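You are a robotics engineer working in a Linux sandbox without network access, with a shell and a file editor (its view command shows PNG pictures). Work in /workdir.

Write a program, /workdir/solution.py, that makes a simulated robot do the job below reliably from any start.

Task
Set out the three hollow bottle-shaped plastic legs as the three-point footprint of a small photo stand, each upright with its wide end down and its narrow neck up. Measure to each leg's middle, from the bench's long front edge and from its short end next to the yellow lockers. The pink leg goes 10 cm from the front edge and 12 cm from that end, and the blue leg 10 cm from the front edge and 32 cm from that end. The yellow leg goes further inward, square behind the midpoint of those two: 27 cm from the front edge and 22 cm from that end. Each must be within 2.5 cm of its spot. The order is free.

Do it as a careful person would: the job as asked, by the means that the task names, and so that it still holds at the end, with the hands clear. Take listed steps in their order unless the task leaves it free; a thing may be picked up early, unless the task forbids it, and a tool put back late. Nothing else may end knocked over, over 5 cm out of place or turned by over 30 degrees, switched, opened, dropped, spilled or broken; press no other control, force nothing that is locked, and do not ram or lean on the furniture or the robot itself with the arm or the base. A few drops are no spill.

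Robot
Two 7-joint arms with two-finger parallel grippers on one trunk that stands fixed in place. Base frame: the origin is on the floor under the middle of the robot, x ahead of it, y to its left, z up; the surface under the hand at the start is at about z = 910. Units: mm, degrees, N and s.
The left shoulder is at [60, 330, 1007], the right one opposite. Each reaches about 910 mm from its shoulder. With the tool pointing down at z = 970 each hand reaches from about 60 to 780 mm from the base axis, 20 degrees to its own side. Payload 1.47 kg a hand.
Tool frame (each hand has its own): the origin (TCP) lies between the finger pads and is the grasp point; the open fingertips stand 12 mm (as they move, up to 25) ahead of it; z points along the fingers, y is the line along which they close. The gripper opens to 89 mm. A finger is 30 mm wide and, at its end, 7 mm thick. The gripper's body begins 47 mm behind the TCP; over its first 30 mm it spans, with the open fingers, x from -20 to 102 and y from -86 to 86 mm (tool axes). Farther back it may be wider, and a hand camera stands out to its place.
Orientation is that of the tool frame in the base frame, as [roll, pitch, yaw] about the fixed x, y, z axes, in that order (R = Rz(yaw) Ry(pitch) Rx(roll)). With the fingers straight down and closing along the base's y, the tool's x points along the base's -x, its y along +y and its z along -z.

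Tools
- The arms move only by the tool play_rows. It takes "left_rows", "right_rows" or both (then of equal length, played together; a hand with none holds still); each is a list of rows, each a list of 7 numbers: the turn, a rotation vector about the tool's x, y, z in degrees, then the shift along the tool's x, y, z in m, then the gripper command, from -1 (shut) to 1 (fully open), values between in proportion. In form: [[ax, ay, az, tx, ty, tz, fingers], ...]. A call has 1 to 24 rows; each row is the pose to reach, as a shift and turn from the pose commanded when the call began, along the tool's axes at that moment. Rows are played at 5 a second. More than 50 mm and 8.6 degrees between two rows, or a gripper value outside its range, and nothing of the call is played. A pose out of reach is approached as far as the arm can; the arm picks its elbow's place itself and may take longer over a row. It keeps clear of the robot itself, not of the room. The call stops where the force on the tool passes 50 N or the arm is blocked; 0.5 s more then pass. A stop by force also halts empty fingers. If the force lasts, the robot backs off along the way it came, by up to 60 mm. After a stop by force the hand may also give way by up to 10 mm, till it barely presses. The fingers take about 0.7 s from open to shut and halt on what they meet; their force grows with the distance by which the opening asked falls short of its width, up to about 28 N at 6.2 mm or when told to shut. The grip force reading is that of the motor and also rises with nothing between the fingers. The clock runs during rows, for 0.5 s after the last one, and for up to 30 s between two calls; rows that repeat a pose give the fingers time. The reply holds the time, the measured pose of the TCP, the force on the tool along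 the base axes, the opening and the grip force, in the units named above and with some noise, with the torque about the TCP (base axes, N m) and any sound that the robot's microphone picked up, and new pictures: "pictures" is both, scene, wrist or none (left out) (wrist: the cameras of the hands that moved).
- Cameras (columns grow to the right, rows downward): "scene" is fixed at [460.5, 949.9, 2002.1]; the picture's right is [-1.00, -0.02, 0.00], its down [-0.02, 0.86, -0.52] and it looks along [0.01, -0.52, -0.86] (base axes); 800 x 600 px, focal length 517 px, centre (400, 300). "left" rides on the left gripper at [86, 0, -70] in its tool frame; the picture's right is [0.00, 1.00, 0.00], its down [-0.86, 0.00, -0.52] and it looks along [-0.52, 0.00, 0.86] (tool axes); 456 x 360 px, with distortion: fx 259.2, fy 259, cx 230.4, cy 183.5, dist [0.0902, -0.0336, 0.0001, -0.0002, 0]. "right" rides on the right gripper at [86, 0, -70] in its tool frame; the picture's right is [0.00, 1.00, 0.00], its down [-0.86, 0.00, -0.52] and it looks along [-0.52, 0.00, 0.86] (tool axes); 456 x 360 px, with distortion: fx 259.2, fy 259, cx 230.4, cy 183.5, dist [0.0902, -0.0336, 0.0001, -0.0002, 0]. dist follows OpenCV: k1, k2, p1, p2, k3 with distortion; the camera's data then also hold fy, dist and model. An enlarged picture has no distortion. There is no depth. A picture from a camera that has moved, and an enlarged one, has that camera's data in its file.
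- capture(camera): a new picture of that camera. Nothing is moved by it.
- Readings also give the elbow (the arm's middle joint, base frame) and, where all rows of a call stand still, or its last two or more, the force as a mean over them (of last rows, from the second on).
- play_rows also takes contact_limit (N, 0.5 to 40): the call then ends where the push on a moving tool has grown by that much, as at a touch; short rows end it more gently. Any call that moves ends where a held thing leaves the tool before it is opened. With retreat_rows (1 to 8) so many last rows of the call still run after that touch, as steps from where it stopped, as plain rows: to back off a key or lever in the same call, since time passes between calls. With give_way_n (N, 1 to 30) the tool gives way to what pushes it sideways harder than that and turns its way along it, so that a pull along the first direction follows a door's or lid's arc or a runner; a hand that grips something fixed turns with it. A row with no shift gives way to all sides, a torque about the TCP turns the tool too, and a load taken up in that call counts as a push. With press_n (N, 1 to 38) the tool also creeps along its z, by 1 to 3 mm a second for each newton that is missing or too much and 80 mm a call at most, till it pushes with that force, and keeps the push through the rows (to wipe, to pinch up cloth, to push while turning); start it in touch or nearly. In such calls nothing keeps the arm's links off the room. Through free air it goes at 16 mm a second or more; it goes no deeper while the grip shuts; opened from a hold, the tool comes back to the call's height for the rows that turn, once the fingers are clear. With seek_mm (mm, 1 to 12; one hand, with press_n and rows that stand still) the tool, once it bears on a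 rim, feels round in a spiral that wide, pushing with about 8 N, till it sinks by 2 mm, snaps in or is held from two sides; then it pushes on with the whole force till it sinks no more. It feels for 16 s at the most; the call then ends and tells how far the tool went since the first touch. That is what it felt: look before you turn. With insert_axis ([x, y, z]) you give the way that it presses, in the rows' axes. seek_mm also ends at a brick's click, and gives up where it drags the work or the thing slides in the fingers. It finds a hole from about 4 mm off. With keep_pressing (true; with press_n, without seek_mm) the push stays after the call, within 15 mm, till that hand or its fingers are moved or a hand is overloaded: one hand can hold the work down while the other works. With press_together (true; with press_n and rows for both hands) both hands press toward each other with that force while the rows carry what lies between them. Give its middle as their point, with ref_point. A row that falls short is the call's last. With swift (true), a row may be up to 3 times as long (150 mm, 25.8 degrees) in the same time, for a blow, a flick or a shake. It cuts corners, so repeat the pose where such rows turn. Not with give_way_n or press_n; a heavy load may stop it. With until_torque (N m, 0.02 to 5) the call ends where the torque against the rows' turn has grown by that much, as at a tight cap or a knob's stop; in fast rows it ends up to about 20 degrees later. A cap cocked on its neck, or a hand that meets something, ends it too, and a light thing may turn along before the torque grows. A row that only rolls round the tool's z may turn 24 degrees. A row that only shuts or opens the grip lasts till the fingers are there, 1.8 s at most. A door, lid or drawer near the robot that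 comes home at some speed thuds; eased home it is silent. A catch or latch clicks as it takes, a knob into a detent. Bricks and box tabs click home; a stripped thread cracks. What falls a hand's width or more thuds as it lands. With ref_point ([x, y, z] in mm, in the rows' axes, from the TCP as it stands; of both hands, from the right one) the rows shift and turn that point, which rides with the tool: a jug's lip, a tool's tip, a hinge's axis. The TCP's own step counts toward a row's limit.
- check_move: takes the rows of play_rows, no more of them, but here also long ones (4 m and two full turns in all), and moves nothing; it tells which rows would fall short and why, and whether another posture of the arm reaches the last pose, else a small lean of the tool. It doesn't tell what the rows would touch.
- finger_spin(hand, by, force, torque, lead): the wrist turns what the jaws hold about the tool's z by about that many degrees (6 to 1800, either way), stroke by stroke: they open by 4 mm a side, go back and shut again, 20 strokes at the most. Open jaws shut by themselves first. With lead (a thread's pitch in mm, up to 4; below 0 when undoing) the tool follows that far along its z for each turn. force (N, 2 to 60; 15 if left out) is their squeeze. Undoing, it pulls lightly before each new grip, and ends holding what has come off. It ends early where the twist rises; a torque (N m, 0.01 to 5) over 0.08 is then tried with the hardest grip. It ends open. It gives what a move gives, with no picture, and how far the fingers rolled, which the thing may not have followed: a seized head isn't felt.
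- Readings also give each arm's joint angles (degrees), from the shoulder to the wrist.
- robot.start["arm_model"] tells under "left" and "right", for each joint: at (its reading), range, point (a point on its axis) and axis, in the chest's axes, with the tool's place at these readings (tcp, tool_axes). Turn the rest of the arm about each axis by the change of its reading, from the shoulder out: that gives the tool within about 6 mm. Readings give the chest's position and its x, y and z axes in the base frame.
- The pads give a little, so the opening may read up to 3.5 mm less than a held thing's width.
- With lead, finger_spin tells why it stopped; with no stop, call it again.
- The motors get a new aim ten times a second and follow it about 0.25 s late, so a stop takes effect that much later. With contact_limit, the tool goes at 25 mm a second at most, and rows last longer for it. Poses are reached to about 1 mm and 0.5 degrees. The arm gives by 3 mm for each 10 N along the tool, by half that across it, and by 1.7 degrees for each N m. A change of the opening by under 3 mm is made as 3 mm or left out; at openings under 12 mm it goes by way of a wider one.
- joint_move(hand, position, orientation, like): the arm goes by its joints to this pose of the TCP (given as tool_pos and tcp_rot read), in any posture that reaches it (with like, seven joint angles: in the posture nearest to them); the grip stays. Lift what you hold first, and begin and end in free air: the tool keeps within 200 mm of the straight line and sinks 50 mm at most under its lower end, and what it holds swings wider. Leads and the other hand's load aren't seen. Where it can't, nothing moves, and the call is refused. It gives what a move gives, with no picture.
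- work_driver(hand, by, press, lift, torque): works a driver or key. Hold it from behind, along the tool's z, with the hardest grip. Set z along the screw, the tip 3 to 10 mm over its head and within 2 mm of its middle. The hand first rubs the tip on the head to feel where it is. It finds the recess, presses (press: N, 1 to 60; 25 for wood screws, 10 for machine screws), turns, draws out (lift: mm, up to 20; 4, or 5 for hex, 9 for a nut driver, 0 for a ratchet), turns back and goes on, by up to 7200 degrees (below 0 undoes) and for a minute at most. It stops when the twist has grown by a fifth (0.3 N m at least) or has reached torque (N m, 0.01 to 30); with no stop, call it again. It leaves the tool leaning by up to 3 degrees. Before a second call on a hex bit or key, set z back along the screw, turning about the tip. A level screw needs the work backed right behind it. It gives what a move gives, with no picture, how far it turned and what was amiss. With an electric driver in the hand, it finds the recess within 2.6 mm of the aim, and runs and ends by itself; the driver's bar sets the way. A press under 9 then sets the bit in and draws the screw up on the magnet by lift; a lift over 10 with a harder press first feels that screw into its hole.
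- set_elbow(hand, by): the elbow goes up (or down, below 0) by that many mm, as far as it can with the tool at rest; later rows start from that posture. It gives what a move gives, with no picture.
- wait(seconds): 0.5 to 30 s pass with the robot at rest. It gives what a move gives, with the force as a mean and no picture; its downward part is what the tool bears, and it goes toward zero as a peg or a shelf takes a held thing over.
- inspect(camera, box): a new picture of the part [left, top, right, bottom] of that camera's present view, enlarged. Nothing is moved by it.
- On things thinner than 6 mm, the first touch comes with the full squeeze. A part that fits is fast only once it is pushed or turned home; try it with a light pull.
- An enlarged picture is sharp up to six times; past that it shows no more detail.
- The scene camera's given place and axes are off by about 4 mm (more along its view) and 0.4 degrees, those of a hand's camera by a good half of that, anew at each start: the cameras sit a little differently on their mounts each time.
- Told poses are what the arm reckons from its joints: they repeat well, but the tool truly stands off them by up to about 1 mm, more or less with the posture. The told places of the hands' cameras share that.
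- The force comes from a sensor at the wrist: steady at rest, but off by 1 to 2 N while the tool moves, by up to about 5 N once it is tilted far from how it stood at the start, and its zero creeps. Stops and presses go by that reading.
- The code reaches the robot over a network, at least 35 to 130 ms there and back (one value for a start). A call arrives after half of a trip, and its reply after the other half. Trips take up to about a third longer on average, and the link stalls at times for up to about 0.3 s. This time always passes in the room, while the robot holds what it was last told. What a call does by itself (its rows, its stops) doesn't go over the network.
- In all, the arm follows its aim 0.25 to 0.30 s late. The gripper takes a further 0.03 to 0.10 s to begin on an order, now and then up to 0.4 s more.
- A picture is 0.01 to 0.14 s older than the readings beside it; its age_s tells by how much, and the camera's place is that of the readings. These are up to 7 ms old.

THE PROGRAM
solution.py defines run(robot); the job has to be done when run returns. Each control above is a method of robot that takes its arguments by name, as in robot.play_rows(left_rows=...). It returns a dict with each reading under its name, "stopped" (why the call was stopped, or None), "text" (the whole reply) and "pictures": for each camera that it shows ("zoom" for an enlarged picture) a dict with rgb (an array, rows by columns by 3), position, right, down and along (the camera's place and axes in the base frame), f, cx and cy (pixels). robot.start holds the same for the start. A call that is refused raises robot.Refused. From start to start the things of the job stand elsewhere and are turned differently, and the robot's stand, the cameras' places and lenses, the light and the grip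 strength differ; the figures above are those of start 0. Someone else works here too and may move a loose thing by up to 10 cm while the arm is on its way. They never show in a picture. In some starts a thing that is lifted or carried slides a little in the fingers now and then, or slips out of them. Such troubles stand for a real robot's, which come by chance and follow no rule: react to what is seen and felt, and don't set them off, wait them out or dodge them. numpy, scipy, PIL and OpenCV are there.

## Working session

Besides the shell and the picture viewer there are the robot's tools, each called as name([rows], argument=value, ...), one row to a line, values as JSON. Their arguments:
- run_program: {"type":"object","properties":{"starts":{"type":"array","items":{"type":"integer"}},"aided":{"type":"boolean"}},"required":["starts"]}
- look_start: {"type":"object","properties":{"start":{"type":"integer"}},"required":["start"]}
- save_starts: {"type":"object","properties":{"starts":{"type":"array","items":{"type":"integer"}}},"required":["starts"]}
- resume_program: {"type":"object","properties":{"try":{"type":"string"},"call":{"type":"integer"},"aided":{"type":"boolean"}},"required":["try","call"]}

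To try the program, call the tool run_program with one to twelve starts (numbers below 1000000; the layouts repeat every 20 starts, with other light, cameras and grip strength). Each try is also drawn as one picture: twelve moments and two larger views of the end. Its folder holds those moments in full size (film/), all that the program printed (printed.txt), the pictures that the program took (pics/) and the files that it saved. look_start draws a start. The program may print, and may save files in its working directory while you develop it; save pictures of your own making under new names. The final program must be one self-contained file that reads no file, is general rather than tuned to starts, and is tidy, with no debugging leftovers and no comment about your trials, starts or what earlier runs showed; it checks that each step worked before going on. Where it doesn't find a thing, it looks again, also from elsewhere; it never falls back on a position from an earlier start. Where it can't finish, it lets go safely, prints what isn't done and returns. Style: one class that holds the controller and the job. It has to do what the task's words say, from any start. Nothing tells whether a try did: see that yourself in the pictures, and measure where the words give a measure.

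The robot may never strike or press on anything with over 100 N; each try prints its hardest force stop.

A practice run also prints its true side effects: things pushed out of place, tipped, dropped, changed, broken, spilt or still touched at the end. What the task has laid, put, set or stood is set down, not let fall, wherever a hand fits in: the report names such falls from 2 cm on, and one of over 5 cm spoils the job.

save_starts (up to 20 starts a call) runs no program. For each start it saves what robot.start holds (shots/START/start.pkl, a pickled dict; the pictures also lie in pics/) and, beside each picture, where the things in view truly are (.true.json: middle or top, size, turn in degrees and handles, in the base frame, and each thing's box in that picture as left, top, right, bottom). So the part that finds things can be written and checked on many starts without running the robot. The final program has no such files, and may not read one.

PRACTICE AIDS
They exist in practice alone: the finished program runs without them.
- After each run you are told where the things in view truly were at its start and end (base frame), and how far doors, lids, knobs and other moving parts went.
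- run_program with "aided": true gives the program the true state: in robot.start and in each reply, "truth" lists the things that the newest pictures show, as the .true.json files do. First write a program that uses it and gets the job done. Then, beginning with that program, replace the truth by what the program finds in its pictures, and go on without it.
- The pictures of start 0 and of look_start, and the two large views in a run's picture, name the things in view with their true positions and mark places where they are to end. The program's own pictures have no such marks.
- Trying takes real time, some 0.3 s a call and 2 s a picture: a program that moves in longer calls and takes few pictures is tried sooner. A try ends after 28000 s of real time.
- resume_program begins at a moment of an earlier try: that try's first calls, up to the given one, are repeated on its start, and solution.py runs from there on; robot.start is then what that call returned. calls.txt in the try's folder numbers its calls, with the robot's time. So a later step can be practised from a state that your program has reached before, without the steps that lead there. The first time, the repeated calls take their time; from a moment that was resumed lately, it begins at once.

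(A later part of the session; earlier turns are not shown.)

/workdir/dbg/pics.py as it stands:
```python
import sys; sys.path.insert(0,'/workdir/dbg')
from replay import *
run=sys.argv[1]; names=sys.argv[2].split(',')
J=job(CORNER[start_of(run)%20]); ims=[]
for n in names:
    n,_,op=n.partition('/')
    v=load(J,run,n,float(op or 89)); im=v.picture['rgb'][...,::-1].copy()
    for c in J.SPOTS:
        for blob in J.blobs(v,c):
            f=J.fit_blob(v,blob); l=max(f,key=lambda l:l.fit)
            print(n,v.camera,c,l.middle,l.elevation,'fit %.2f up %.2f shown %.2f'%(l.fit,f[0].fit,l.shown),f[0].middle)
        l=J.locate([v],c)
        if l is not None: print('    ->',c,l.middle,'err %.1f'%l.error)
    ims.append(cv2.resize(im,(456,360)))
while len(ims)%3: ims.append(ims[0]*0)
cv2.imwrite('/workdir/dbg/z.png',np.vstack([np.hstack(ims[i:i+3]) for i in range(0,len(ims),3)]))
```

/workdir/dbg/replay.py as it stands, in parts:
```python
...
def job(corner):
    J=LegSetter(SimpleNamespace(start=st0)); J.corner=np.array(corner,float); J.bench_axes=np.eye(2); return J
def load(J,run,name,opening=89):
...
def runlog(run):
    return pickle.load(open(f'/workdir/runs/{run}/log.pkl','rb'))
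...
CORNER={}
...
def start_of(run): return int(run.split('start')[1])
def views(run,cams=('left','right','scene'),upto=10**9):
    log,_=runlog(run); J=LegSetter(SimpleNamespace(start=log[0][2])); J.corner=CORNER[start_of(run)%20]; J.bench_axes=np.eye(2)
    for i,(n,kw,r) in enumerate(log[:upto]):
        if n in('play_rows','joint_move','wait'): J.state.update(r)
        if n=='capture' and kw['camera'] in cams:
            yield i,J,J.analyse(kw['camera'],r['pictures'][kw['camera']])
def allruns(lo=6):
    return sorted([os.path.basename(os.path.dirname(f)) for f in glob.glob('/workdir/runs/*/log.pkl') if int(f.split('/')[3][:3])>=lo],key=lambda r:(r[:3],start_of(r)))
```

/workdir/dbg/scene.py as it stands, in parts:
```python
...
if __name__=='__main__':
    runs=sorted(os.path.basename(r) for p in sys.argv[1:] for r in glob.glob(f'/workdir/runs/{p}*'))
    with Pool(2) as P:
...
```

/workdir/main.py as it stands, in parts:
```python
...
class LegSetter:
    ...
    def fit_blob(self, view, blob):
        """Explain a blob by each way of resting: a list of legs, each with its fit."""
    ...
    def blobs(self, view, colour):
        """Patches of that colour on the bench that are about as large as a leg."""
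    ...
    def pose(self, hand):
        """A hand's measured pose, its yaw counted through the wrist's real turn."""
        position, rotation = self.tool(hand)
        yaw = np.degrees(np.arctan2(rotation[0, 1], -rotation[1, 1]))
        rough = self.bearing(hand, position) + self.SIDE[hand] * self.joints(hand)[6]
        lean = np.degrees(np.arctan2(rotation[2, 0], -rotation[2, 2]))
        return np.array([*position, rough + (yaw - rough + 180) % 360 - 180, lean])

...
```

run_program(starts=[54,60,61,62,63,64,65,66,67,68,69])

```text
start 54: the program ran to its end; ended at 99 s after 79 calls; force stops 0; side effects: none; picture: runs/018_start54/film.png
truly, at the start (base frame, mm): pink pipe reducer middle [703.0, 6.0, 935.0], turned 115.0 degrees; packing bench top top [680.0, 300.0, 910.0], turned 90.0 degrees; blue pipe reducer middle [528.0, 149.0, 935.0], turned -5.0 degrees; yellow pipe reducer middle [606.0, 113.0, 935.0], turned 162.0 degrees
truly, at the end (base frame, mm): pink pipe reducer middle [479.0, -177.0, 935.0], turned 100.0 degrees; packing bench top top [680.0, 300.0, 910.0], turned 90.0 degrees; blue pipe reducer middle [482.0, 24.0, 935.0], turned -20.0 degrees; yellow pipe reducer middle [651.0, -77.0, 935.0], turned 149.0 degrees; marker pen middle [500.0, 550.0, 919.0], turned 90.0 degrees; second left locker bank door middle [558.0, -801.0, 1141.0], turned to 0.0 degrees (shut 0.0, open 105.0)
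truly, parts that move: second left locker bank door turns from 0 (shut) to 105 (open) degrees: 0 at the start, 0 to 0 on the way, 0 at the end; kit cabinet axle bearing drawer slides from 0 (shut) to 156 (open) mm: 0 at the start, 0 to 0 on the way, 0 at the end; kit cabinet reducer drawer slides from 0 (shut) to 156 (open) mm: 0 at the start, 0 to 0 on the way, 0 at the end; kit cabinet cap drawer slides from 0 (shut) to 156 (open) mm: 0 at the start, 0 to 0 on the way, 0 at the end; kit cabinet rook drawer slides from 0 (shut) to 156 (open) mm: 0 at the start, 0 to 0 on the way, 0 at the end
Done: the pink leg stands 100 mm from the front edge and 122 mm from the end.
Done: the blue leg stands 101 mm from the front edge and 324 mm from the end.
Done: the yellow leg stands 272 mm from the front edge and 223 mm from the end.

start 60: the program ran to its end; ended at 101 s after 78 calls; force stops 0; side effects: none; picture: runs/018_start60/film.png
truly, at the start (base frame, mm): pink pipe reducer middle [721.0, -63.0, 935.0], turned -49.0 degrees; packing bench top top [630.0, 250.0, 910.0], turned 90.0 degrees; blue pipe reducer middle [385.0, 358.0, 935.0], turned -23.0 degrees; yellow pipe reducer middle [515.0, -104.0, 935.0], turned 153.0 degrees; marker pen middle [450.0, 500.0, 919.0], turned 90.0 degrees
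truly, at the end (base frame, mm): pink pipe reducer middle [433.0, -226.0, 935.0], turned -47.0 degrees; packing bench top top [630.0, 250.0, 910.0], turned 90.0 degrees; blue pipe reducer middle [432.0, -23.0, 935.0], turned -67.0 degrees; yellow pipe reducer middle [601.0, -128.0, 935.0], turned 146.0 degrees; marker pen middle [450.0, 500.0, 919.0], turned 90.0 degrees; kit cabinet rook drawer middle [787.0, 414.0, 1171.0], slid to 0.0 (shut 0.0, open 156.0); green model house middle [725.0, 526.0, 1022.0], turned 97.0 degrees; dispatch box middle [760.0, 550.0, 1276.0], turned 90.0 degrees; kit cabinet reducer drawer middle [787.0, 414.0, 1093.0], slid to 0.0 (shut 0.0, open 156.0); packing list middle [500.0, 700.0, 910.0], its own corners [[611.0, 636.0, 910.0], [598.0, 783.0, 910.0], [389.0, 765.0, 911.0], [402.0, 617.0, 911.0]], 100% lying open; kit cabinet box drawer middle [787.0, 550.0, 1093.0], slid to 0.0 (shut 0.0, open 156.0); kit cabinet axle bearing drawer middle [787.0, 414.0, 1015.0], slid to 0.0 (shut 0.0, open 156.0)
truly, parts that move: kit cabinet rook drawer slides from 0 (shut) to 156 (open) mm: 0 at the start, 0 to 0 on the way, 0 at the end; kit cabinet reducer drawer slides from 0 (shut) to 156 (open) mm: 0 at the start, 0 to 0 on the way, 0 at the end; kit cabinet box drawer slides from 0 (shut) to 156 (open) mm: 0 at the start, 0 to 0 on the way, 0 at the end; kit cabinet axle bearing drawer slides from 0 (shut) to 156 (open) mm: 0 at the start, 0 to 0 on the way, 0 at the end; kit cabinet cap drawer slides from 0 (shut) to 156 (open) mm: 0 at the start, 0 to 0 on the way, 0 at the end; kit cabinet house drawer slides from 0 (shut) to 156 (open) mm: 0 at the start, 0 to 0 on the way, 0 at the end; kit cabinet tyre drawer slides from 0 (shut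) to 156 (open) mm: 0 at the start, 0 to 0 on the way, 0 at the end
Setback: the yellow leg slipped in the fingers.
Done: the pink leg stands 102 mm from the front edge and 123 mm from the end.
Done: the blue leg stands 101 mm from the front edge and 324 mm from the end.
Done: the yellow leg stands 270 mm from the front edge and 219 mm from the end.

start 61: the program ran to its end; ended at 91 s after 79 calls; force stops 0; side effects: none; picture: runs/018_start61/film.png
truly, at the start (base frame, mm): pink pipe reducer middle [608.0, 15.0, 935.0], turned 21.0 degrees; packing bench top top [630.0, 300.0, 910.0], turned 90.0 degrees; blue pipe reducer middle [486.0, 128.0, 935.0], turned -79.0 degrees; yellow pipe reducer middle [631.0, -254.0, 935.0], turned -166.0 degrees
truly, at the end (base frame, mm): pink pipe reducer middle [429.0, -180.0, 935.0], turned 21.0 degrees; packing bench top top [630.0, 300.0, 910.0], turned 90.0 degrees; blue pipe reducer middle [427.0, 20.0, 935.0], turned -94.0 degrees; yellow pipe reducer middle [596.0, -80.0, 935.0], turned -166.0 degrees; marker pen middle [450.0, 550.0, 919.0], turned 90.0 degrees; kit cabinet reducer drawer middle [787.0, 464.0, 1093.0], slid to 0.0 (shut 0.0, open 156.0); dispatch box middle [760.0, 600.0, 1276.0], turned 90.0 degrees; kit cabinet axle bearing drawer middle [787.0, 464.0, 1015.0], slid to 0.0 (shut 0.0, open 156.0)
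truly, parts that move: kit cabinet axle bearing drawer slides from 0 (shut) to 156 (open) mm: 0 at the start, 0 to 0 on the way, 0 at the end; kit cabinet reducer drawer slides from 0 (shut) to 156 (open) mm: 0 at the start, 0 to 0 on the way, 0 at the end; second left locker bank door turns from 0 (shut) to 105 (open) degrees: 0 at the start, 0 to 0 on the way, 0 at the end
Done: the pink leg stands 100 mm from the front edge and 119 mm from the end.
Done: the blue leg stands 98 mm from the front edge and 322 mm from the end.
Done: the yellow leg stands 270 mm from the front edge and 219 mm from the end.

start 62: the program ran to its end; ended at 93 s after 79 calls; force stops 0; side effects: none; picture: runs/018_start62/film.png
truly, at the start (base frame, mm): pink pipe reducer middle [587.0, -158.0, 935.0], turned -123.0 degrees; packing bench top top [630.0, 300.0, 910.0], turned 90.0 degrees; blue pipe reducer middle [481.0, 384.0, 935.0], turned 30.0 degrees; yellow pipe reducer middle [523.0, 135.0, 935.0], turned -98.0 degrees
truly, at the end (base frame, mm): pink pipe reducer middle [429.0, -177.0, 935.0], turned -123.0 degrees; packing bench top top [630.0, 300.0, 910.0], turned 90.0 degrees; blue pipe reducer middle [430.0, 21.0, 935.0], turned 0.0 degrees; yellow pipe reducer middle [600.0, -78.0, 935.0], turned -112.0 degrees; marker pen middle [450.0, 550.0, 919.0], turned 90.0 degrees; kit cabinet rook drawer middle [787.0, 464.0, 1171.0], slid to 0.0 (shut 0.0, open 156.0); kit cabinet reducer drawer middle [787.0, 464.0, 1093.0], slid to 0.0 (shut 0.0, open 156.0); second left locker bank door middle [508.0, -801.0, 1141.0], turned to 0.0 degrees (shut 0.0, open 105.0); dispatch box middle [760.0, 600.0, 1276.0], turned 90.0 degrees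; kit cabinet axle bearing drawer middle [787.0, 464.0, 1015.0], slid to 0.0 (shut 0.0, open 156.0); kit cabinet pawn drawer middle [787.0, 600.0, 1171.0], slid to 0.0 (shut 0.0, open 156.0)
truly, parts that move: kit cabinet rook drawer slides from 0 (shut) to 156 (open) mm: 0 at the start, 0 to 0 on the way, 0 at the end; kit cabinet reducer drawer slides from 0 (shut) to 156 (open) mm: 0 at the start, 0 to 0 on the way, 0 at the end; kit cabinet axle bearing drawer slides from 0 (shut) to 156 (open) mm: 0 at the start, 0 to 0 on the way, 0 at the end; kit cabinet pawn drawer slides from 0 (shut) to 156 (open) mm: 0 at the start, 0 to 0 on the way, 0 at the end; second left locker bank door turns from 0 (shut) to 105 (open) degrees: 0 at the start, 0 to 0 on the way, 0 at the end; kit cabinet cap drawer slides from 0 (shut) to 156 (open) mm: 0 at the start, 0 to 0 on the way, 0 at the end; kit cabinet house drawer slides from 0 (shut) to 156 (open) mm: 0 at the start, 0 to 0 on the way, 0 at the end; kit cabinet box drawer slides from 0 (shut) to 156 (open) mm: 0 at the start, 0 to 0 on the way, 0 at the end
Done: the pink leg stands 99 mm from the front edge and 122 mm from the end.
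Done: the blue leg stands 100 mm from the front edge and 321 mm from the end.
Done: the yellow leg stands 272 mm from the front edge and 222 mm from the end.

start 63: the program ran to its end; ended at 94 s after 80 calls; force stops 0; side effects: none; picture: runs/018_start63/film.png
truly, at the start (base frame, mm): pink pipe reducer middle [573.0, -47.0, 935.0], turned 132.0 degrees; packing bench top top [630.0, 300.0, 910.0], turned 90.0 degrees; blue pipe reducer middle [572.0, 411.0, 935.0], turned 94.0 degrees; yellow pipe reducer middle [489.0, 117.0, 935.0], turned -116.0 degrees
truly, at the end (base frame, mm): pink pipe reducer middle [428.0, -182.0, 935.0], turned 132.0 degrees; packing bench top top [630.0, 300.0, 910.0], turned 90.0 degrees; blue pipe reducer middle [429.0, 19.0, 935.0], turned 33.0 degrees; yellow pipe reducer middle [598.0, -82.0, 935.0], turned -131.0 degrees; marker pen middle [450.0, 550.0, 919.0], turned 90.0 degrees; kit cabinet rook drawer middle [787.0, 464.0, 1171.0], slid to 0.0 (shut 0.0, open 156.0); kit cabinet reducer drawer middle [787.0, 464.0, 1093.0], slid to 0.0 (shut 0.0, open 156.0); second left locker bank door middle [508.0, -801.0, 1141.0], turned to 0.0 degrees (shut 0.0, open 105.0); dispatch box middle [760.0, 600.0, 1276.0], turned 90.0 degrees; kit cabinet axle bearing drawer middle [787.0, 464.0, 1015.0], slid to 0.0 (shut 0.0, open 156.0); kit cabinet pawn drawer middle [787.0, 600.0, 1171.0], slid to 0.0 (shut 0.0, open 156.0)
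truly, parts that move: kit cabinet rook drawer slides from 0 (shut) to 156 (open) mm: 0 at the start, 0 to 0 on the way, 0 at the end; kit cabinet reducer drawer slides from 0 (shut) to 156 (open) mm: 0 at the start, 0 to 0 on the way, 0 at the end; kit cabinet axle bearing drawer slides from 0 (shut) to 156 (open) mm: 0 at the start, 0 to 0 on the way, 0 at the end; kit cabinet pawn drawer slides from 0 (shut) to 156 (open) mm: 0 at the start, 0 to 0 on the way, 0 at the end; second left locker bank door turns from 0 (shut) to 105 (open) degrees: 0 at the start, 0 to 0 on the way, 0 at the end; kit cabinet cap drawer slides from 0 (shut) to 156 (open) mm: 0 at the start, 0 to 0 on the way, 0 at the end; kit cabinet house drawer slides from 0 (shut) to 156 (open) mm: 0 at the start, 0 to 0 on the way, 0 at the end; kit cabinet box drawer slides from 0 (shut) to 156 (open) mm: 0 at the start, 0 to 0 on the way, 0 at the end
Done: the pink leg stands 99 mm from the front edge and 119 mm from the end.
Done: the blue leg stands 100 mm from the front edge and 323 mm from the end.
Done: the yellow leg stands 273 mm from the front edge and 220 mm from the end.

start 64: the program ran to its end; ended at 100 s after 80 calls; force stops 0; side effects: none; picture: runs/018_start64/film.png
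truly, at the start (base frame, mm): pink pipe reducer middle [653.0, -176.0, 935.0], turned -14.0 degrees; packing bench top top [630.0, 250.0, 910.0], turned 90.0 degrees; blue pipe reducer middle [578.0, 329.0, 935.0], turned -68.0 degrees; yellow pipe reducer middle [627.0, -272.0, 935.0], turned 137.0 degrees
truly, at the end (base frame, mm): pink pipe reducer middle [431.0, -229.0, 935.0], turned -14.0 degrees; packing bench top top [630.0, 250.0, 910.0], turned 90.0 degrees; blue pipe reducer middle [429.0, -28.0, 935.0], turned 8.0 degrees; yellow pipe reducer middle [599.0, -130.0, 935.0], turned 137.0 degrees; marker pen middle [450.0, 500.0, 919.0], turned 90.0 degrees; kit cabinet rook drawer middle [787.0, 414.0, 1171.0], slid to 0.0 (shut 0.0, open 156.0); green model house middle [725.0, 526.0, 1022.0], turned 97.0 degrees; dispatch box middle [760.0, 550.0, 1276.0], turned 90.0 degrees; kit cabinet reducer drawer middle [787.0, 414.0, 1093.0], slid to 0.0 (shut 0.0, open 156.0); packing list middle [500.0, 700.0, 910.0], its own corners [[611.0, 636.0, 910.0], [598.0, 783.0, 910.0], [389.0, 765.0, 911.0], [402.0, 617.0, 911.0]], 100% lying open; kit cabinet box drawer middle [787.0, 550.0, 1093.0], slid to 0.0 (shut 0.0, open 156.0); kit cabinet axle bearing drawer middle [787.0, 414.0, 1015.0], slid to 0.0 (shut 0.0, open 156.0)
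truly, parts that move: kit cabinet rook drawer slides from 0 (shut) to 156 (open) mm: 0 at the start, 0 to 0 on the way, 0 at the end; kit cabinet reducer drawer slides from 0 (shut) to 156 (open) mm: 0 at the start, 0 to 0 on the way, 0 at the end; kit cabinet box drawer slides from 0 (shut) to 156 (open) mm: 0 at the start, 0 to 0 on the way, 0 at the end; kit cabinet axle bearing drawer slides from 0 (shut) to 156 (open) mm: 0 at the start, 0 to 0 on the way, 0 at the end; kit cabinet cap drawer slides from 0 (shut) to 156 (open) mm: 0 at the start, 0 to 0 on the way, 0 at the end; kit cabinet house drawer slides from 0 (shut) to 156 (open) mm: 0 at the start, 0 to 0 on the way, 0 at the end; kit cabinet tyre drawer slides from 0 (shut) to 156 (open) mm: 0 at the start, 0 to 0 on the way, 0 at the end; kit cabinet sample drawer slides from 0 (shut) to 156 (open) mm: 0 at the start, 0 to 0 on the way, 0 at the end
Done: the pink leg stands 100 mm from the front edge and 121 mm from the end.
Done: the blue leg stands 99 mm from the front edge and 323 mm from the end.
Done: the yellow leg stands 270 mm from the front edge and 219 mm from the end.

start 65: the program ran to its end; ended at 118 s after 96 calls; force stops 0; side effects: none; picture: runs/018_start65/film.png
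truly, at the start (base frame, mm): pink pipe reducer middle [709.0, -26.0, 935.0], turned 50.0 degrees; packing bench top top [680.0, 300.0, 910.0], turned 90.0 degrees; blue pipe reducer middle [531.0, 290.0, 935.0], turned -132.0 degrees; yellow pipe reducer middle [664.0, -255.0, 935.0], turned -41.0 degrees
truly, at the end (base frame, mm): pink pipe reducer middle [479.0, -183.0, 935.0], turned 34.0 degrees; packing bench top top [680.0, 300.0, 910.0], turned 90.0 degrees; blue pipe reducer middle [479.0, 17.0, 935.0], turned -162.0 degrees; yellow pipe reducer middle [649.0, -84.0, 935.0], turned -42.0 degrees; marker pen middle [500.0, 550.0, 919.0], turned 90.0 degrees
truly, parts that move: kit cabinet axle bearing drawer slides from 0 (shut) to 156 (open) mm: 0 at the start, 0 to 0 on the way, 0 at the end; kit cabinet reducer drawer slides from 0 (shut) to 156 (open) mm: 0 at the start, 0 to 0 on the way, 0 at the end; kit cabinet cap drawer slides from 0 (shut) to 156 (open) mm: 0 at the start, 0 to 0 on the way, 0 at the end; kit cabinet rook drawer slides from 0 (shut) to 156 (open) mm: 0 at the start, 0 to 0 on the way, 0 at the end; kit cabinet house drawer slides from 0 (shut) to 156 (open) mm: 0 at the start, 0 to 0 on the way, 0 at the end; kit cabinet box drawer slides from 0 (shut) to 156 (open) mm: 0 at the start, 0 to 0 on the way, 0 at the end; kit cabinet tyre drawer slides from 0 (shut) to 156 (open) mm: 0 at the start, 0 to 0 on the way, 0 at the end
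Setback: the fingers did not close on the blue leg.
Done: the pink leg stands 100 mm from the front edge and 117 mm from the end.
Done: the blue leg stands 99 mm from the front edge and 320 mm from the end.
Done: the yellow leg stands 273 mm from the front edge and 217 mm from the end.

start 66: the program ran to its end; ended at 122 s after 100 calls; force stops 0; side effects: none; picture: runs/018_start66/film.png
truly, at the start (base frame, mm): pink pipe reducer middle [578.0, -216.0, 935.0], turned 17.0 degrees; packing bench top top [580.0, 250.0, 910.0], turned 90.0 degrees; blue pipe reducer middle [401.0, 238.0, 935.0], turned -147.0 degrees; yellow pipe reducer middle [456.0, -181.0, 935.0], turned -165.0 degrees; tape dispenser middle [700.0, 180.0, 946.0], turned -110.0 degrees; kit cabinet rook drawer middle [737.0, 414.0, 1171.0], slid to 0.0 (shut 0.0, open 156.0)
truly, at the end (base frame, mm): pink pipe reducer middle [379.0, -227.0, 935.0], turned 15.0 degrees; packing bench top top [580.0, 250.0, 910.0], turned 90.0 degrees; blue pipe reducer middle [380.0, -28.0, 935.0], turned -161.0 degrees; yellow pipe reducer middle [549.0, -128.0, 935.0], turned -165.0 degrees; marker pen middle [400.0, 500.0, 919.0], turned 90.0 degrees; kit cabinet rook drawer middle [737.0, 414.0, 1171.0], slid to 0.0 (shut 0.0, open 156.0); dispatch box middle [710.0, 550.0, 1276.0], turned 90.0 degrees; green model house middle [675.0, 526.0, 1022.0], turned 97.0 degrees; kit cabinet reducer drawer middle [737.0, 414.0, 1093.0], slid to 0.0 (shut 0.0, open 156.0); kit cabinet pawn drawer middle [737.0, 550.0, 1171.0], slid to 0.0 (shut 0.0, open 156.0); kit cabinet box drawer middle [737.0, 550.0, 1093.0], slid to 0.0 (shut 0.0, open 156.0); kit cabinet axle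 bearing drawer middle [737.0, 414.0, 1015.0], slid to 0.0 (shut 0.0, open 156.0); kit cabinet house drawer middle [737.0, 550.0, 1015.0], slid to 0.0 (shut 0.0, open 156.0); packing list middle [450.0, 700.0, 910.0], its own corners [[561.0, 635.0, 910.0], [548.0, 783.0, 910.0], [339.0, 765.0, 911.0], [352.0, 617.0, 911.0]], 100% lying open; kit cabinet cap drawer middle [737.0, 414.0, 937.0], slid to 0.0 (shut 0.0, open 156.0)
truly, parts that move: kit cabinet rook drawer slides from 0 (shut) to 156 (open) mm: 0 at the start, 0 to 0 on the way, 0 at the end; kit cabinet reducer drawer slides from 0 (shut) to 156 (open) mm: 0 at the start, 0 to 0 on the way, 0 at the end; kit cabinet pawn drawer slides from 0 (shut) to 156 (open) mm: 0 at the start, 0 to 0 on the way, 0 at the end; kit cabinet box drawer slides from 0 (shut) to 156 (open) mm: 0 at the start, 0 to 0 on the way, 0 at the end; kit cabinet axle bearing drawer slides from 0 (shut) to 156 (open) mm: 0 at the start, 0 to 0 on the way, 0 at the end; kit cabinet house drawer slides from 0 (shut) to 156 (open) mm: 0 at the start, 0 to 0 on the way, 0 at the end; kit cabinet cap drawer slides from 0 (shut) to 156 (open) mm: 0 at the start, 0 to 0 on the way, 0 at the end
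Setback: the pink leg slipped in the fingers.
Done: the pink leg stands 100 mm from the front edge and 121 mm from the end.
Done: the blue leg stands 101 mm from the front edge and 319 mm from the end.
Done: the yellow leg stands 269 mm from the front edge and 220 mm from the end.

start 67: the program ran to its end; ended at 126 s after 108 calls; force stops 0; side effects: none; picture: runs/018_start67/film.png
truly, at the start (base frame, mm): pink pipe reducer middle [536.0, -88.0, 935.0], turned -79.0 degrees; packing bench top top [630.0, 300.0, 910.0], turned 90.0 degrees; blue pipe reducer middle [531.0, 193.0, 935.0], turned 179.0 degrees; yellow pipe reducer middle [629.0, -221.0, 935.0], turned -51.0 degrees
truly, at the end (base frame, mm): pink pipe reducer middle [431.0, -180.0, 935.0], turned -80.0 degrees; packing bench top top [630.0, 300.0, 910.0], turned 90.0 degrees; blue pipe reducer middle [428.0, 20.0, 935.0], turned 167.0 degrees; yellow pipe reducer middle [600.0, -80.0, 935.0], turned -51.0 degrees; marker pen middle [450.0, 550.0, 919.0], turned 90.0 degrees; kit cabinet rook drawer middle [787.0, 464.0, 1171.0], slid to 0.0 (shut 0.0, open 156.0); kit cabinet reducer drawer middle [787.0, 464.0, 1093.0], slid to 0.0 (shut 0.0, open 156.0); second left locker bank door middle [508.0, -801.0, 1141.0], turned to 0.0 degrees (shut 0.0, open 105.0); dispatch box middle [760.0, 600.0, 1276.0], turned 90.0 degrees; kit cabinet axle bearing drawer middle [787.0, 464.0, 1015.0], slid to 0.0 (shut 0.0, open 156.0); kit cabinet pawn drawer middle [787.0, 600.0, 1171.0], slid to 0.0 (shut 0.0, open 156.0)
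truly, parts that move: kit cabinet rook drawer slides from 0 (shut) to 156 (open) mm: 0 at the start, 0 to 0 on the way, 0 at the end; kit cabinet reducer drawer slides from 0 (shut) to 156 (open) mm: 0 at the start, 0 to 0 on the way, 0 at the end; kit cabinet axle bearing drawer slides from 0 (shut) to 156 (open) mm: 0 at the start, 0 to 0 on the way, 0 at the end; kit cabinet pawn drawer slides from 0 (shut) to 156 (open) mm: 0 at the start, 0 to 0 on the way, 0 at the end; second left locker bank door turns from 0 (shut) to 105 (open) degrees: 0 at the start, 0 to 0 on the way, 0 at the end; kit cabinet cap drawer slides from 0 (shut) to 156 (open) mm: 0 at the start, 0 to 0 on the way, 0 at the end
Setback: the pink leg is no longer where it was.
Setback: the yellow leg slipped in the fingers.
Done: the pink leg stands 101 mm from the front edge and 120 mm from the end.
Done: the blue leg stands 97 mm from the front edge and 319 mm from the end.
Done: the yellow leg stands 270 mm from the front edge and 220 mm from the end.

start 68: the program ran to its end; ended at 90 s after 78 calls; force stops 0; side effects: none; picture: runs/018_start68/film.png
truly, at the start (base frame, mm): pink pipe reducer middle [538.0, -102.0, 935.0], turned -138.0 degrees; packing bench top top [630.0, 250.0, 910.0], turned 90.0 degrees; blue pipe reducer middle [506.0, 135.0, 935.0], turned 53.0 degrees; yellow pipe reducer middle [597.0, -240.0, 935.0], turned -140.0 degrees
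truly, at the end (base frame, mm): pink pipe reducer middle [429.0, -227.0, 935.0], turned -153.0 degrees; packing bench top top [630.0, 250.0, 910.0], turned 90.0 degrees; blue pipe reducer middle [430.0, -29.0, 935.0], turned 22.0 degrees; yellow pipe reducer middle [599.0, -126.0, 935.0], turned -141.0 degrees; marker pen middle [450.0, 500.0, 919.0], turned 90.0 degrees; kit cabinet rook drawer middle [787.0, 414.0, 1171.0], slid to 0.0 (shut 0.0, open 156.0); green model house middle [725.0, 526.0, 1022.0], turned 97.0 degrees; kit cabinet reducer drawer middle [787.0, 414.0, 1093.0], slid to 0.0 (shut 0.0, open 156.0); packing list middle [500.0, 700.0, 910.0], its own corners [[611.0, 636.0, 910.0], [598.0, 783.0, 910.0], [389.0, 765.0, 911.0], [402.0, 617.0, 911.0]], 100% lying open; kit cabinet box drawer middle [787.0, 550.0, 1093.0], slid to 0.0 (shut 0.0, open 156.0); kit cabinet axle bearing drawer middle [787.0, 414.0, 1015.0], slid to 0.0 (shut 0.0, open 156.0)
truly, parts that move: kit cabinet rook drawer slides from 0 (shut) to 156 (open) mm: 0 at the start, 0 to 0 on the way, 0 at the end; kit cabinet reducer drawer slides from 0 (shut) to 156 (open) mm: 0 at the start, 0 to 0 on the way, 0 at the end; kit cabinet box drawer slides from 0 (shut) to 156 (open) mm: 0 at the start, 0 to 0 on the way, 0 at the end; kit cabinet axle bearing drawer slides from 0 (shut) to 156 (open) mm: 0 at the start, 0 to 0 on the way, 0 at the end; kit cabinet cap drawer slides from 0 (shut) to 156 (open) mm: 0 at the start, 0 to 0 on the way, 0 at the end
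Done: the pink leg stands 99 mm from the front edge and 122 mm from the end.
Done: the blue leg stands 100 mm from the front edge and 321 mm from the end.
Done: the yellow leg stands 270 mm from the front edge and 223 mm from the end.

start 69: the program ran to its end; ended at 92 s after 79 calls; force stops 0; side effects: none; picture: runs/018_start69/film.png
truly, at the start (base frame, mm): pink pipe reducer middle [628.0, 148.0, 935.0], turned -107.0 degrees; packing bench top top [630.0, 300.0, 910.0], turned 90.0 degrees; blue pipe reducer middle [420.0, 222.0, 935.0], turned 83.0 degrees; yellow pipe reducer middle [536.0, -183.0, 935.0], turned -132.0 degrees
truly, at the end (base frame, mm): pink pipe reducer middle [429.0, -178.0, 935.0], turned -137.0 degrees; packing bench top top [630.0, 300.0, 910.0], turned 90.0 degrees; blue pipe reducer middle [430.0, 21.0, 935.0], turned 69.0 degrees; yellow pipe reducer middle [596.0, -79.0, 935.0], turned -132.0 degrees; marker pen middle [450.0, 550.0, 919.0], turned 90.0 degrees; kit cabinet rook drawer middle [787.0, 464.0, 1171.0], slid to 0.0 (shut 0.0, open 156.0); kit cabinet reducer drawer middle [787.0, 464.0, 1093.0], slid to 0.0 (shut 0.0, open 156.0); dispatch box middle [760.0, 600.0, 1276.0], turned 90.0 degrees; second left locker bank door middle [508.0, -801.0, 1141.0], turned to 0.0 degrees (shut 0.0, open 105.0); kit cabinet axle bearing drawer middle [787.0, 464.0, 1015.0], slid to 0.0 (shut 0.0, open 156.0); kit cabinet pawn drawer middle [787.0, 600.0, 1171.0], slid to 0.0 (shut 0.0, open 156.0)
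truly, parts that move: kit cabinet rook drawer slides from 0 (shut) to 156 (open) mm: 0 at the start, 0 to 0 on the way, 0 at the end; kit cabinet reducer drawer slides from 0 (shut) to 156 (open) mm: 0 at the start, 0 to 0 on the way, 0 at the end; kit cabinet axle bearing drawer slides from 0 (shut) to 156 (open) mm: 0 at the start, 0 to 0 on the way, 0 at the end; kit cabinet pawn drawer slides from 0 (shut) to 156 (open) mm: 0 at the start, 0 to 0 on the way, 0 at the end; second left locker bank door turns from 0 (shut) to 105 (open) degrees: 0 at the start, 0 to 0 on the way, 0 at the end; kit cabinet cap drawer slides from 0 (shut) to 156 (open) mm: 0 at the start, 0 to 0 on the way, 0 at the end
Done: the pink leg stands 100 mm from the front edge and 121 mm from the end.
Done: the blue leg stands 100 mm from the front edge and 324 mm from the end.
Done: the yellow leg stands 269 mm from the front edge and 222 mm from the end.
```

```bash
cd /workdir && ls runs/018_start65/pics | grep png | tr '\n' ' '; echo; cat runs/018_start65/calls.txt | awk '{printf "%s:%s:%s ",$1,$2,$4}' | cut -c1-2200
```

```text
000_left.png 000_right.png 000_scene.png 005_right.png 007_right.png 010_left.png 011_right.png 012_scene.png 015_left.png 020_left.png 021_scene.png 027_left.png 028_right.png 029_scene.png 032_right.png 038_right.png 039_scene.png 046_right.png 047_scene.png 052_right.png 054_left.png 055_right.png 056_scene.png 059_right.png 064_right.png 065_scene.png 071_right.png 072_scene.png 077_right.png 080_left.png 081_right.png 082_scene.png 085_left.png 090_left.png 091_scene.png 098_left.png 099_scene.png 103_left.png 107_right.png 108_left.png 109_scene.png 
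1:2.5:joint_move 2:5.1:joint_move 3:6.8:play_rows 4:6.9:capture 5:8.4:play_rows 6:8.6:capture 7:11.0:play_rows 8:11.1:capture 9:11.3:capture 10:11.5:capture 11:12.6:check_move 12:14.9:play_rows 13:15.1:capture 14:15.4:check_move 15:16.8:play_rows 16:20.4:play_rows 17:20.6:capture 18:20.7:capture 19:22.9:play_rows 20:24.3:play_rows 21:25.8:play_rows 22:28.0:play_rows 23:28.1:capture 24:28.3:capture 25:28.5:capture 26:29.6:check_move 27:33.4:play_rows 28:33.5:capture 29:33.9:check_move 30:35.5:play_rows 31:38.9:play_rows 32:39.0:capture 33:39.2:capture 34:41.2:play_rows 35:42.1:play_rows 36:44.1:play_rows 37:46.1:play_rows 38:47.7:play_rows 39:47.8:capture 40:48.0:capture 41:50.7:play_rows 42:52.1:play_rows 43:53.2:play_rows 44:53.3:capture 45:55.8:play_rows 46:55.9:capture 47:56.1:capture 48:56.3:capture 49:57.3:check_move 50:60.3:play_rows 51:60.5:capture 52:60.9:check_move 53:63.0:play_rows 54:66.5:play_rows 55:66.6:capture 56:66.8:capture 57:68.8:play_rows 58:69.8:play_rows 59:71.8:play_rows 60:73.4:play_rows 61:73.5:capture 62:73.7:capture 63:76.3:play_rows 64:77.8:play_rows 65:79.0:play_rows 66:79.1:capture 67:82.1:play_rows 68:83.4:joint_move 69:83.6:capture 70:83.7:capture 71:83.9:capture 72:85.1:check_move 73:87.5:play_rows 74:87.6:capture 75:88.0:check_move 76:89.3:play_rows 77:92.8:play_rows 78:92.9:capture 79:93.1:capture 80:95.2:play_rows 81:96.0:play_rows 82:98.1:play_rows 83:100.1:play_rows 84:101.9:play_rows 85:102.1:capture 86:102.2:capture 87:104.9:play_rows 88:106.3:play_rows 89:107.4:play_rows 90:107.5:capture 91:110.4:play_rows 92:113.4:play_rows 93:113.5:capture 94:113.7:capture 95:113.9:capture 96:117.9:play_rows 
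```

```bash
cd /workdir && python dbg/pics.py 018_start65 015,020/64,021,027,029,085 | grep -v pink | grep -v yellow
```

```text
Traceback (most recent call last):
  File "/workdir/dbg/pics.py", line 12, in <module>
    l=J.locate([v],c)
      ^^^^^^^^
AttributeError: 'LegSetter' object has no attribute 'locate'
```

View /workdir/dbg/z.png

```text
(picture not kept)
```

```bash
cd /workdir && sed -i 's/l=J.locate(\[v\],c)/l=J.sight(v,c)/; s/c,l.middle,.err/c,l.leg.middle,'"'"'err/' dbg/pics.py && python dbg/pics.py 018_start65 015,020/64,021,027,029,085 | grep -v pink | grep -v yellow
```

```text
015 left blue [530.59 289.4  935.  ] 90.0 fit 0.87 up 0.87 shown 1.00 [530.59 289.4  935.  ]
015 left blue [530.34 289.57 935.  ] 90.0 fit 0.95 up 0.95 shown 1.00 [530.34 289.57 935.  ]
    -> blue [530.34 289.57 935.  ] err 5.6
020 left blue [496.03 327.93 935.  ] 90.0 fit 0.91 up 0.91 shown 0.58 [496.03 327.93 935.  ]
020 left blue [496.45 326.65 935.  ] 90.0 fit 0.88 up 0.88 shown 0.62 [496.45 326.65 935.  ]
021 scene blue [488.33 308.21 931.73] -14.4 fit 0.25 up 0.20 shown 1.00 [489.24 314.34 935.  ]
021 scene blue [487.82 310.44 931.73] -14.4 fit 0.35 up 0.28 shown 1.00 [488.78 316.61 935.  ]
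027 left blue [495.12 327.53 935.  ] 90.0 fit 0.87 up 0.87 shown 1.00 [495.12 327.53 935.  ]
027 left blue [495.37 327.72 935.  ] 90.0 fit 0.94 up 0.94 shown 1.00 [495.37 327.72 935.  ]
    -> blue [495.37 327.72 935.  ] err 7.9
029 scene blue [498.41 329.99 935.  ] 90.0 fit 0.81 up 0.81 shown 1.00 [498.41 329.99 935.  ]
029 scene blue [498.29 330.13 935.  ] 90.0 fit 0.93 up 0.93 shown 1.00 [498.29 330.13 935.  ]
    -> blue [498.29 330.13 935.  ] err 22.5
085 left blue [495.8  326.65 935.  ] 90.0 fit 0.87 up 0.87 shown 1.00 [495.8  326.65 935.  ]
085 left blue [495.69 327.01 935.  ] 90.0 fit 0.95 up 0.95 shown 1.00 [495.69 327.01 935.  ]
    -> blue [495.69 327.01 935.  ] err 5.6
```

View /workdir/dbg/z.png

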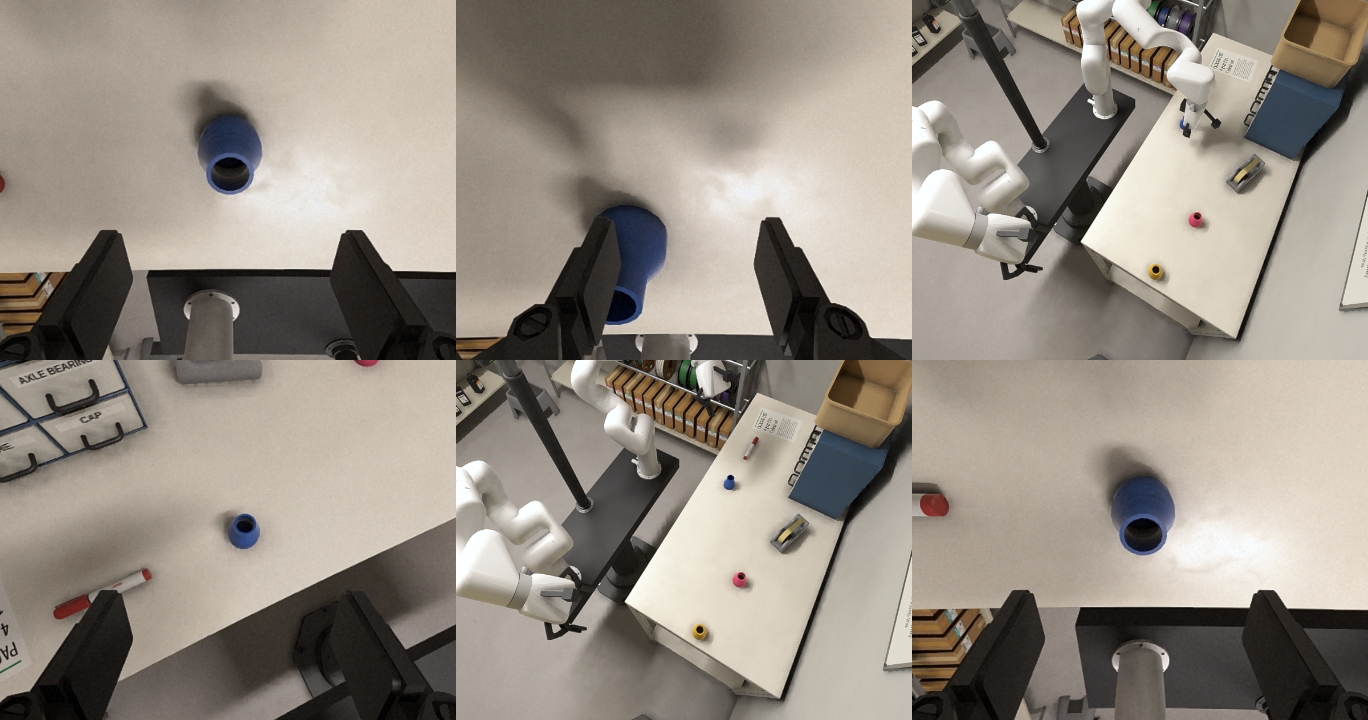

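```bash
cd /workdir && cat > dbg/bottom.py <<'E'
import sys; sys.path.insert(0,'/workdir/dbg')
from replay import *
from multiprocessing import Pool
def one(run):
    out=[]
    log,_=runlog(run)
    for i,J,v in views(run,cams=('left','right')):
        # a hand picture followed within two calls by a closing row
        nxt=[(n,kw) for n,kw,_ in log[i+1:i+3] if n=='play_rows']
        if not nxt or log[i-1][0]!='play_rows' or 'contact_limit' not in log[i-1][1]: continue
        rows=nxt[0][1].get(v.camera+'_rows')
        if not rows or rows[0][6]!=-1: continue
        p=J.pose(v.camera); best=None
        for c in J.SPOTS:
            for b in J.blobs(v,c):
                l=max(J.fit_blob(v,b),key=lambda l:l.fit)
                if np.linalg.norm(l.middle[:2]-p[:2])<40 and (best is None or l.fit>best.fit): best=l
        out.append((run,i,round(p[4]),None if best is None else (round(best.fit,2),round(best.shown,2),best.elevation)))
    return out
if __name__=='__main__':
    with Pool(2) as P: R=[r for o in P.imap(one,allruns(7)) for r in o]
    print(len(R))
    for lean in sorted({r[2] for r in R}):
        Q=[r[3] for r in R if r[2]==lean]; G=np.array([q for q in Q if q])
        print(lean,len(Q),len(G),G.min(0) if len(G) else None,np.median(G,0) if len(G) else None)
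    print([r for r in R if not r[3] or r[3][0]<.8 or r[3][1]<.9])
E
OMP_NUM_THREADS=1 timeout 570 python dbg/bottom.py
```

```text
108
-15 2 2 [  0.83   0.98 -14.4 ] [  0.84   0.98 -14.4 ]
0 66 66 [ 0.77  1.   90.  ] [ 0.92  1.   90.  ]
15 22 21 [ 0.76  1.   90.  ] [ 0.93  1.   90.  ]
30 11 11 [ 0.84  1.   90.  ] [ 0.91  1.   90.  ]
45 7 7 [ 0.75  1.   90.  ] [ 0.87  1.   90.  ]
[('009_start23', 17, 0, (np.float64(0.77), np.float64(1.0), 90.0)), ('009_start23', 53, 15, None), ('010_start8', 20, 45, (np.float64(0.75), np.float64(1.0), 90.0)), ('011_start11', 77, 15, (np.float64(0.76), np.float64(1.0), 90.0))]
```

```bash
cd /workdir && cat dbg/show.py | head -20; python dbg/show.py 009_start23:17,53 010_start8:20 011_start11:77; grep -n "^\[5[0-9]\]" runs/009_start23/notes.txt | cut -c1-200
```

```text
import sys; sys.path.insert(0,'/workdir/dbg')
from replay import *
ims=[]
for a in sys.argv[1:]:
    run,idx=a.split(':'); log,_=runlog(run)
    for i in map(int,idx.split(',')):
        p=list(log[i][2]['pictures'].values())[0]; im=cv2.resize(p['rgb'][...,::-1].copy(),(456,360)); cv2.putText(im,f'{run[9:]}:{i}',(5,20),0,.6,(0,0,255),2); ims.append(im)
while len(ims)%3: ims.append(np.zeros_like(ims[0]))
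cv2.imwrite('/workdir/dbg/z.png',np.vstack([np.hstack(ims[i:i+3]) for i in range(0,len(ims),3)]))
25:[50] plan yellow right pick [588, -35, 971, 30, 15] release [603, -75, 971, 30, 15] approach 5 carry 5 (0.1s)
26:[52] feel_down None None (0.0s)
27:[54] set_jaws ('right', 0.0) -> 0.0 (0.0s)
28:[55] set_jaws ('right', np.float64(64.0)) -> 64.0 (0.0s)
29:[57] recover ('yellow',) (0.0s)
```

View /workdir/dbg/z.png

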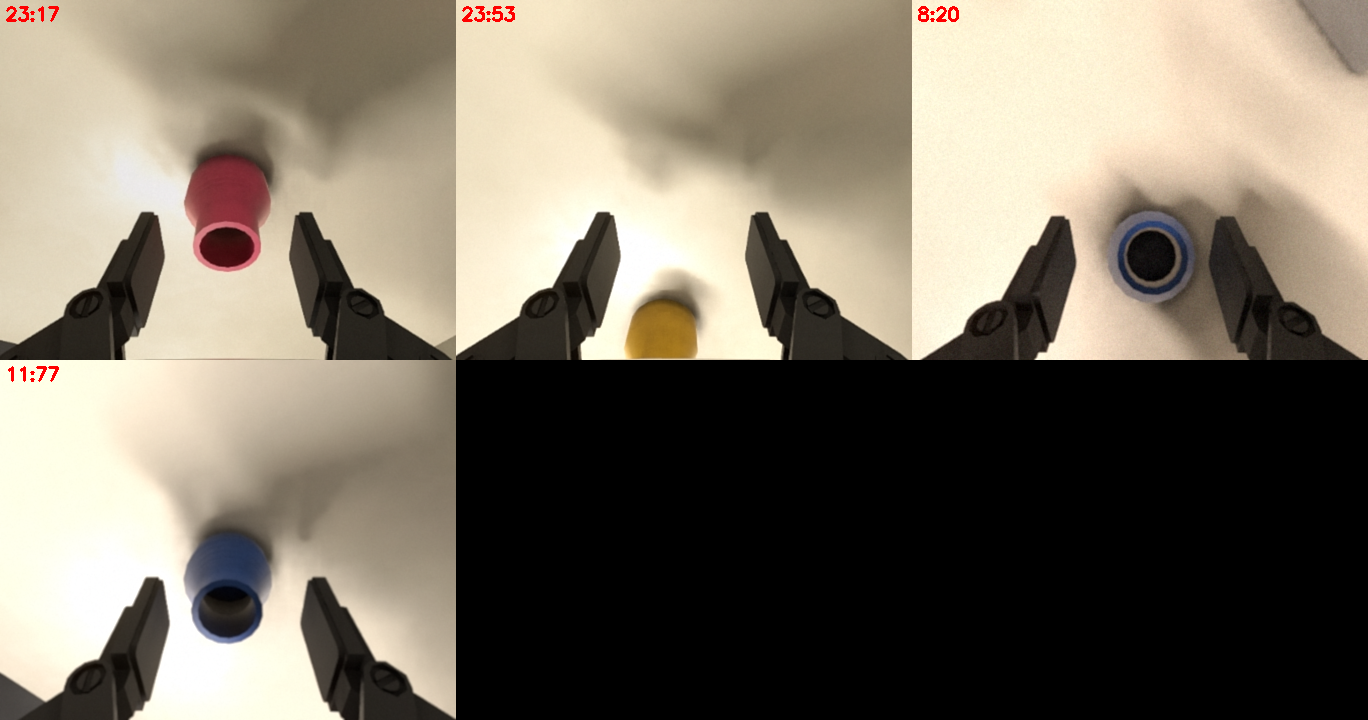

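```bash
cd /workdir && cat > dbg/lowfit.py <<'E'
# all fully shown blobs in the saved pictures whose best fit is middling
import sys; sys.path.insert(0,'/workdir/dbg')
from replay import *
from multiprocessing import Pool
def one(run):
    J=job(CORNER[start_of(run)%20]); out=[]
    for f in sorted(glob.glob(f'/workdir/runs/{run}/pics/*t.png'))[:45]:
        n=os.path.basename(f)[:-4]; v=load(J,run,n,64)
        for c in J.SPOTS:
            found=[]
            for b in J.blobs(v,c):
                fits=J.fit_blob(v,b); l=max(fits,key=lambda l:l.fit)
                if l.shown>.97: found.append((l.fit,l.elevation,b,l))
            if not found: continue
            fit,el,b,l=max(found,key=lambda x:x[0]); crop=None
            if .5<fit<.84:
                y,x=np.argwhere(b).mean(0); S=int(np.ptp(np.argwhere(b),axis=0).max()*1.5)+4
                im=v.picture['rgb'][...,::-1].copy(); m=im.copy(); m[b]=(0,255,0); val=v.hsv[...,2]; m[b&(val<.62*np.percentile(val[b],70))]=(0,110,0)
                crop=np.vstack([cv2.resize(cv2.getRectSubPix(k,(S,S),(x,y)),(100,100)) for k in (im,m)])
                cv2.putText(crop,'%.2f %d'%(fit,el),(2,12),0,.45,(0,0,255),1)
            out.append((run,n,c,fit,el,crop))
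    return out
if __name__=='__main__':
    runs=sorted(os.path.basename(r) for p in sys.argv[1:] for r in glob.glob(f'/workdir/runs/{p}*'))
    with Pool(2) as P: R=[r for o in P.imap(one,runs) for r in o]
    print(len(R),np.histogram([r[3] for r in R],np.arange(0,1.01,.05))[0])
    L=sorted([r for r in R if r[5] is not None],key=lambda r:r[3]); pickle.dump(L,open('/workdir/dbg/low.pkl','wb'))
    C=[r[5] for r in L[::max(1,len(L)//52+1)]]
    while len(C)%13: C.append(C[0]*0)
    cv2.imwrite('/workdir/dbg/z.png',np.vstack([np.hstack(C[i:i+13]) for i in range(0,len(C),13)])); print(len(L))
E
OMP_NUM_THREADS=1 timeout 575 python dbg/lowfit.py 012 013 018
```

```text
1185 [  0   0   0   3   5  12  25   1   3   0   1   0   3  22  36  25  11  52 882 104]
94
```

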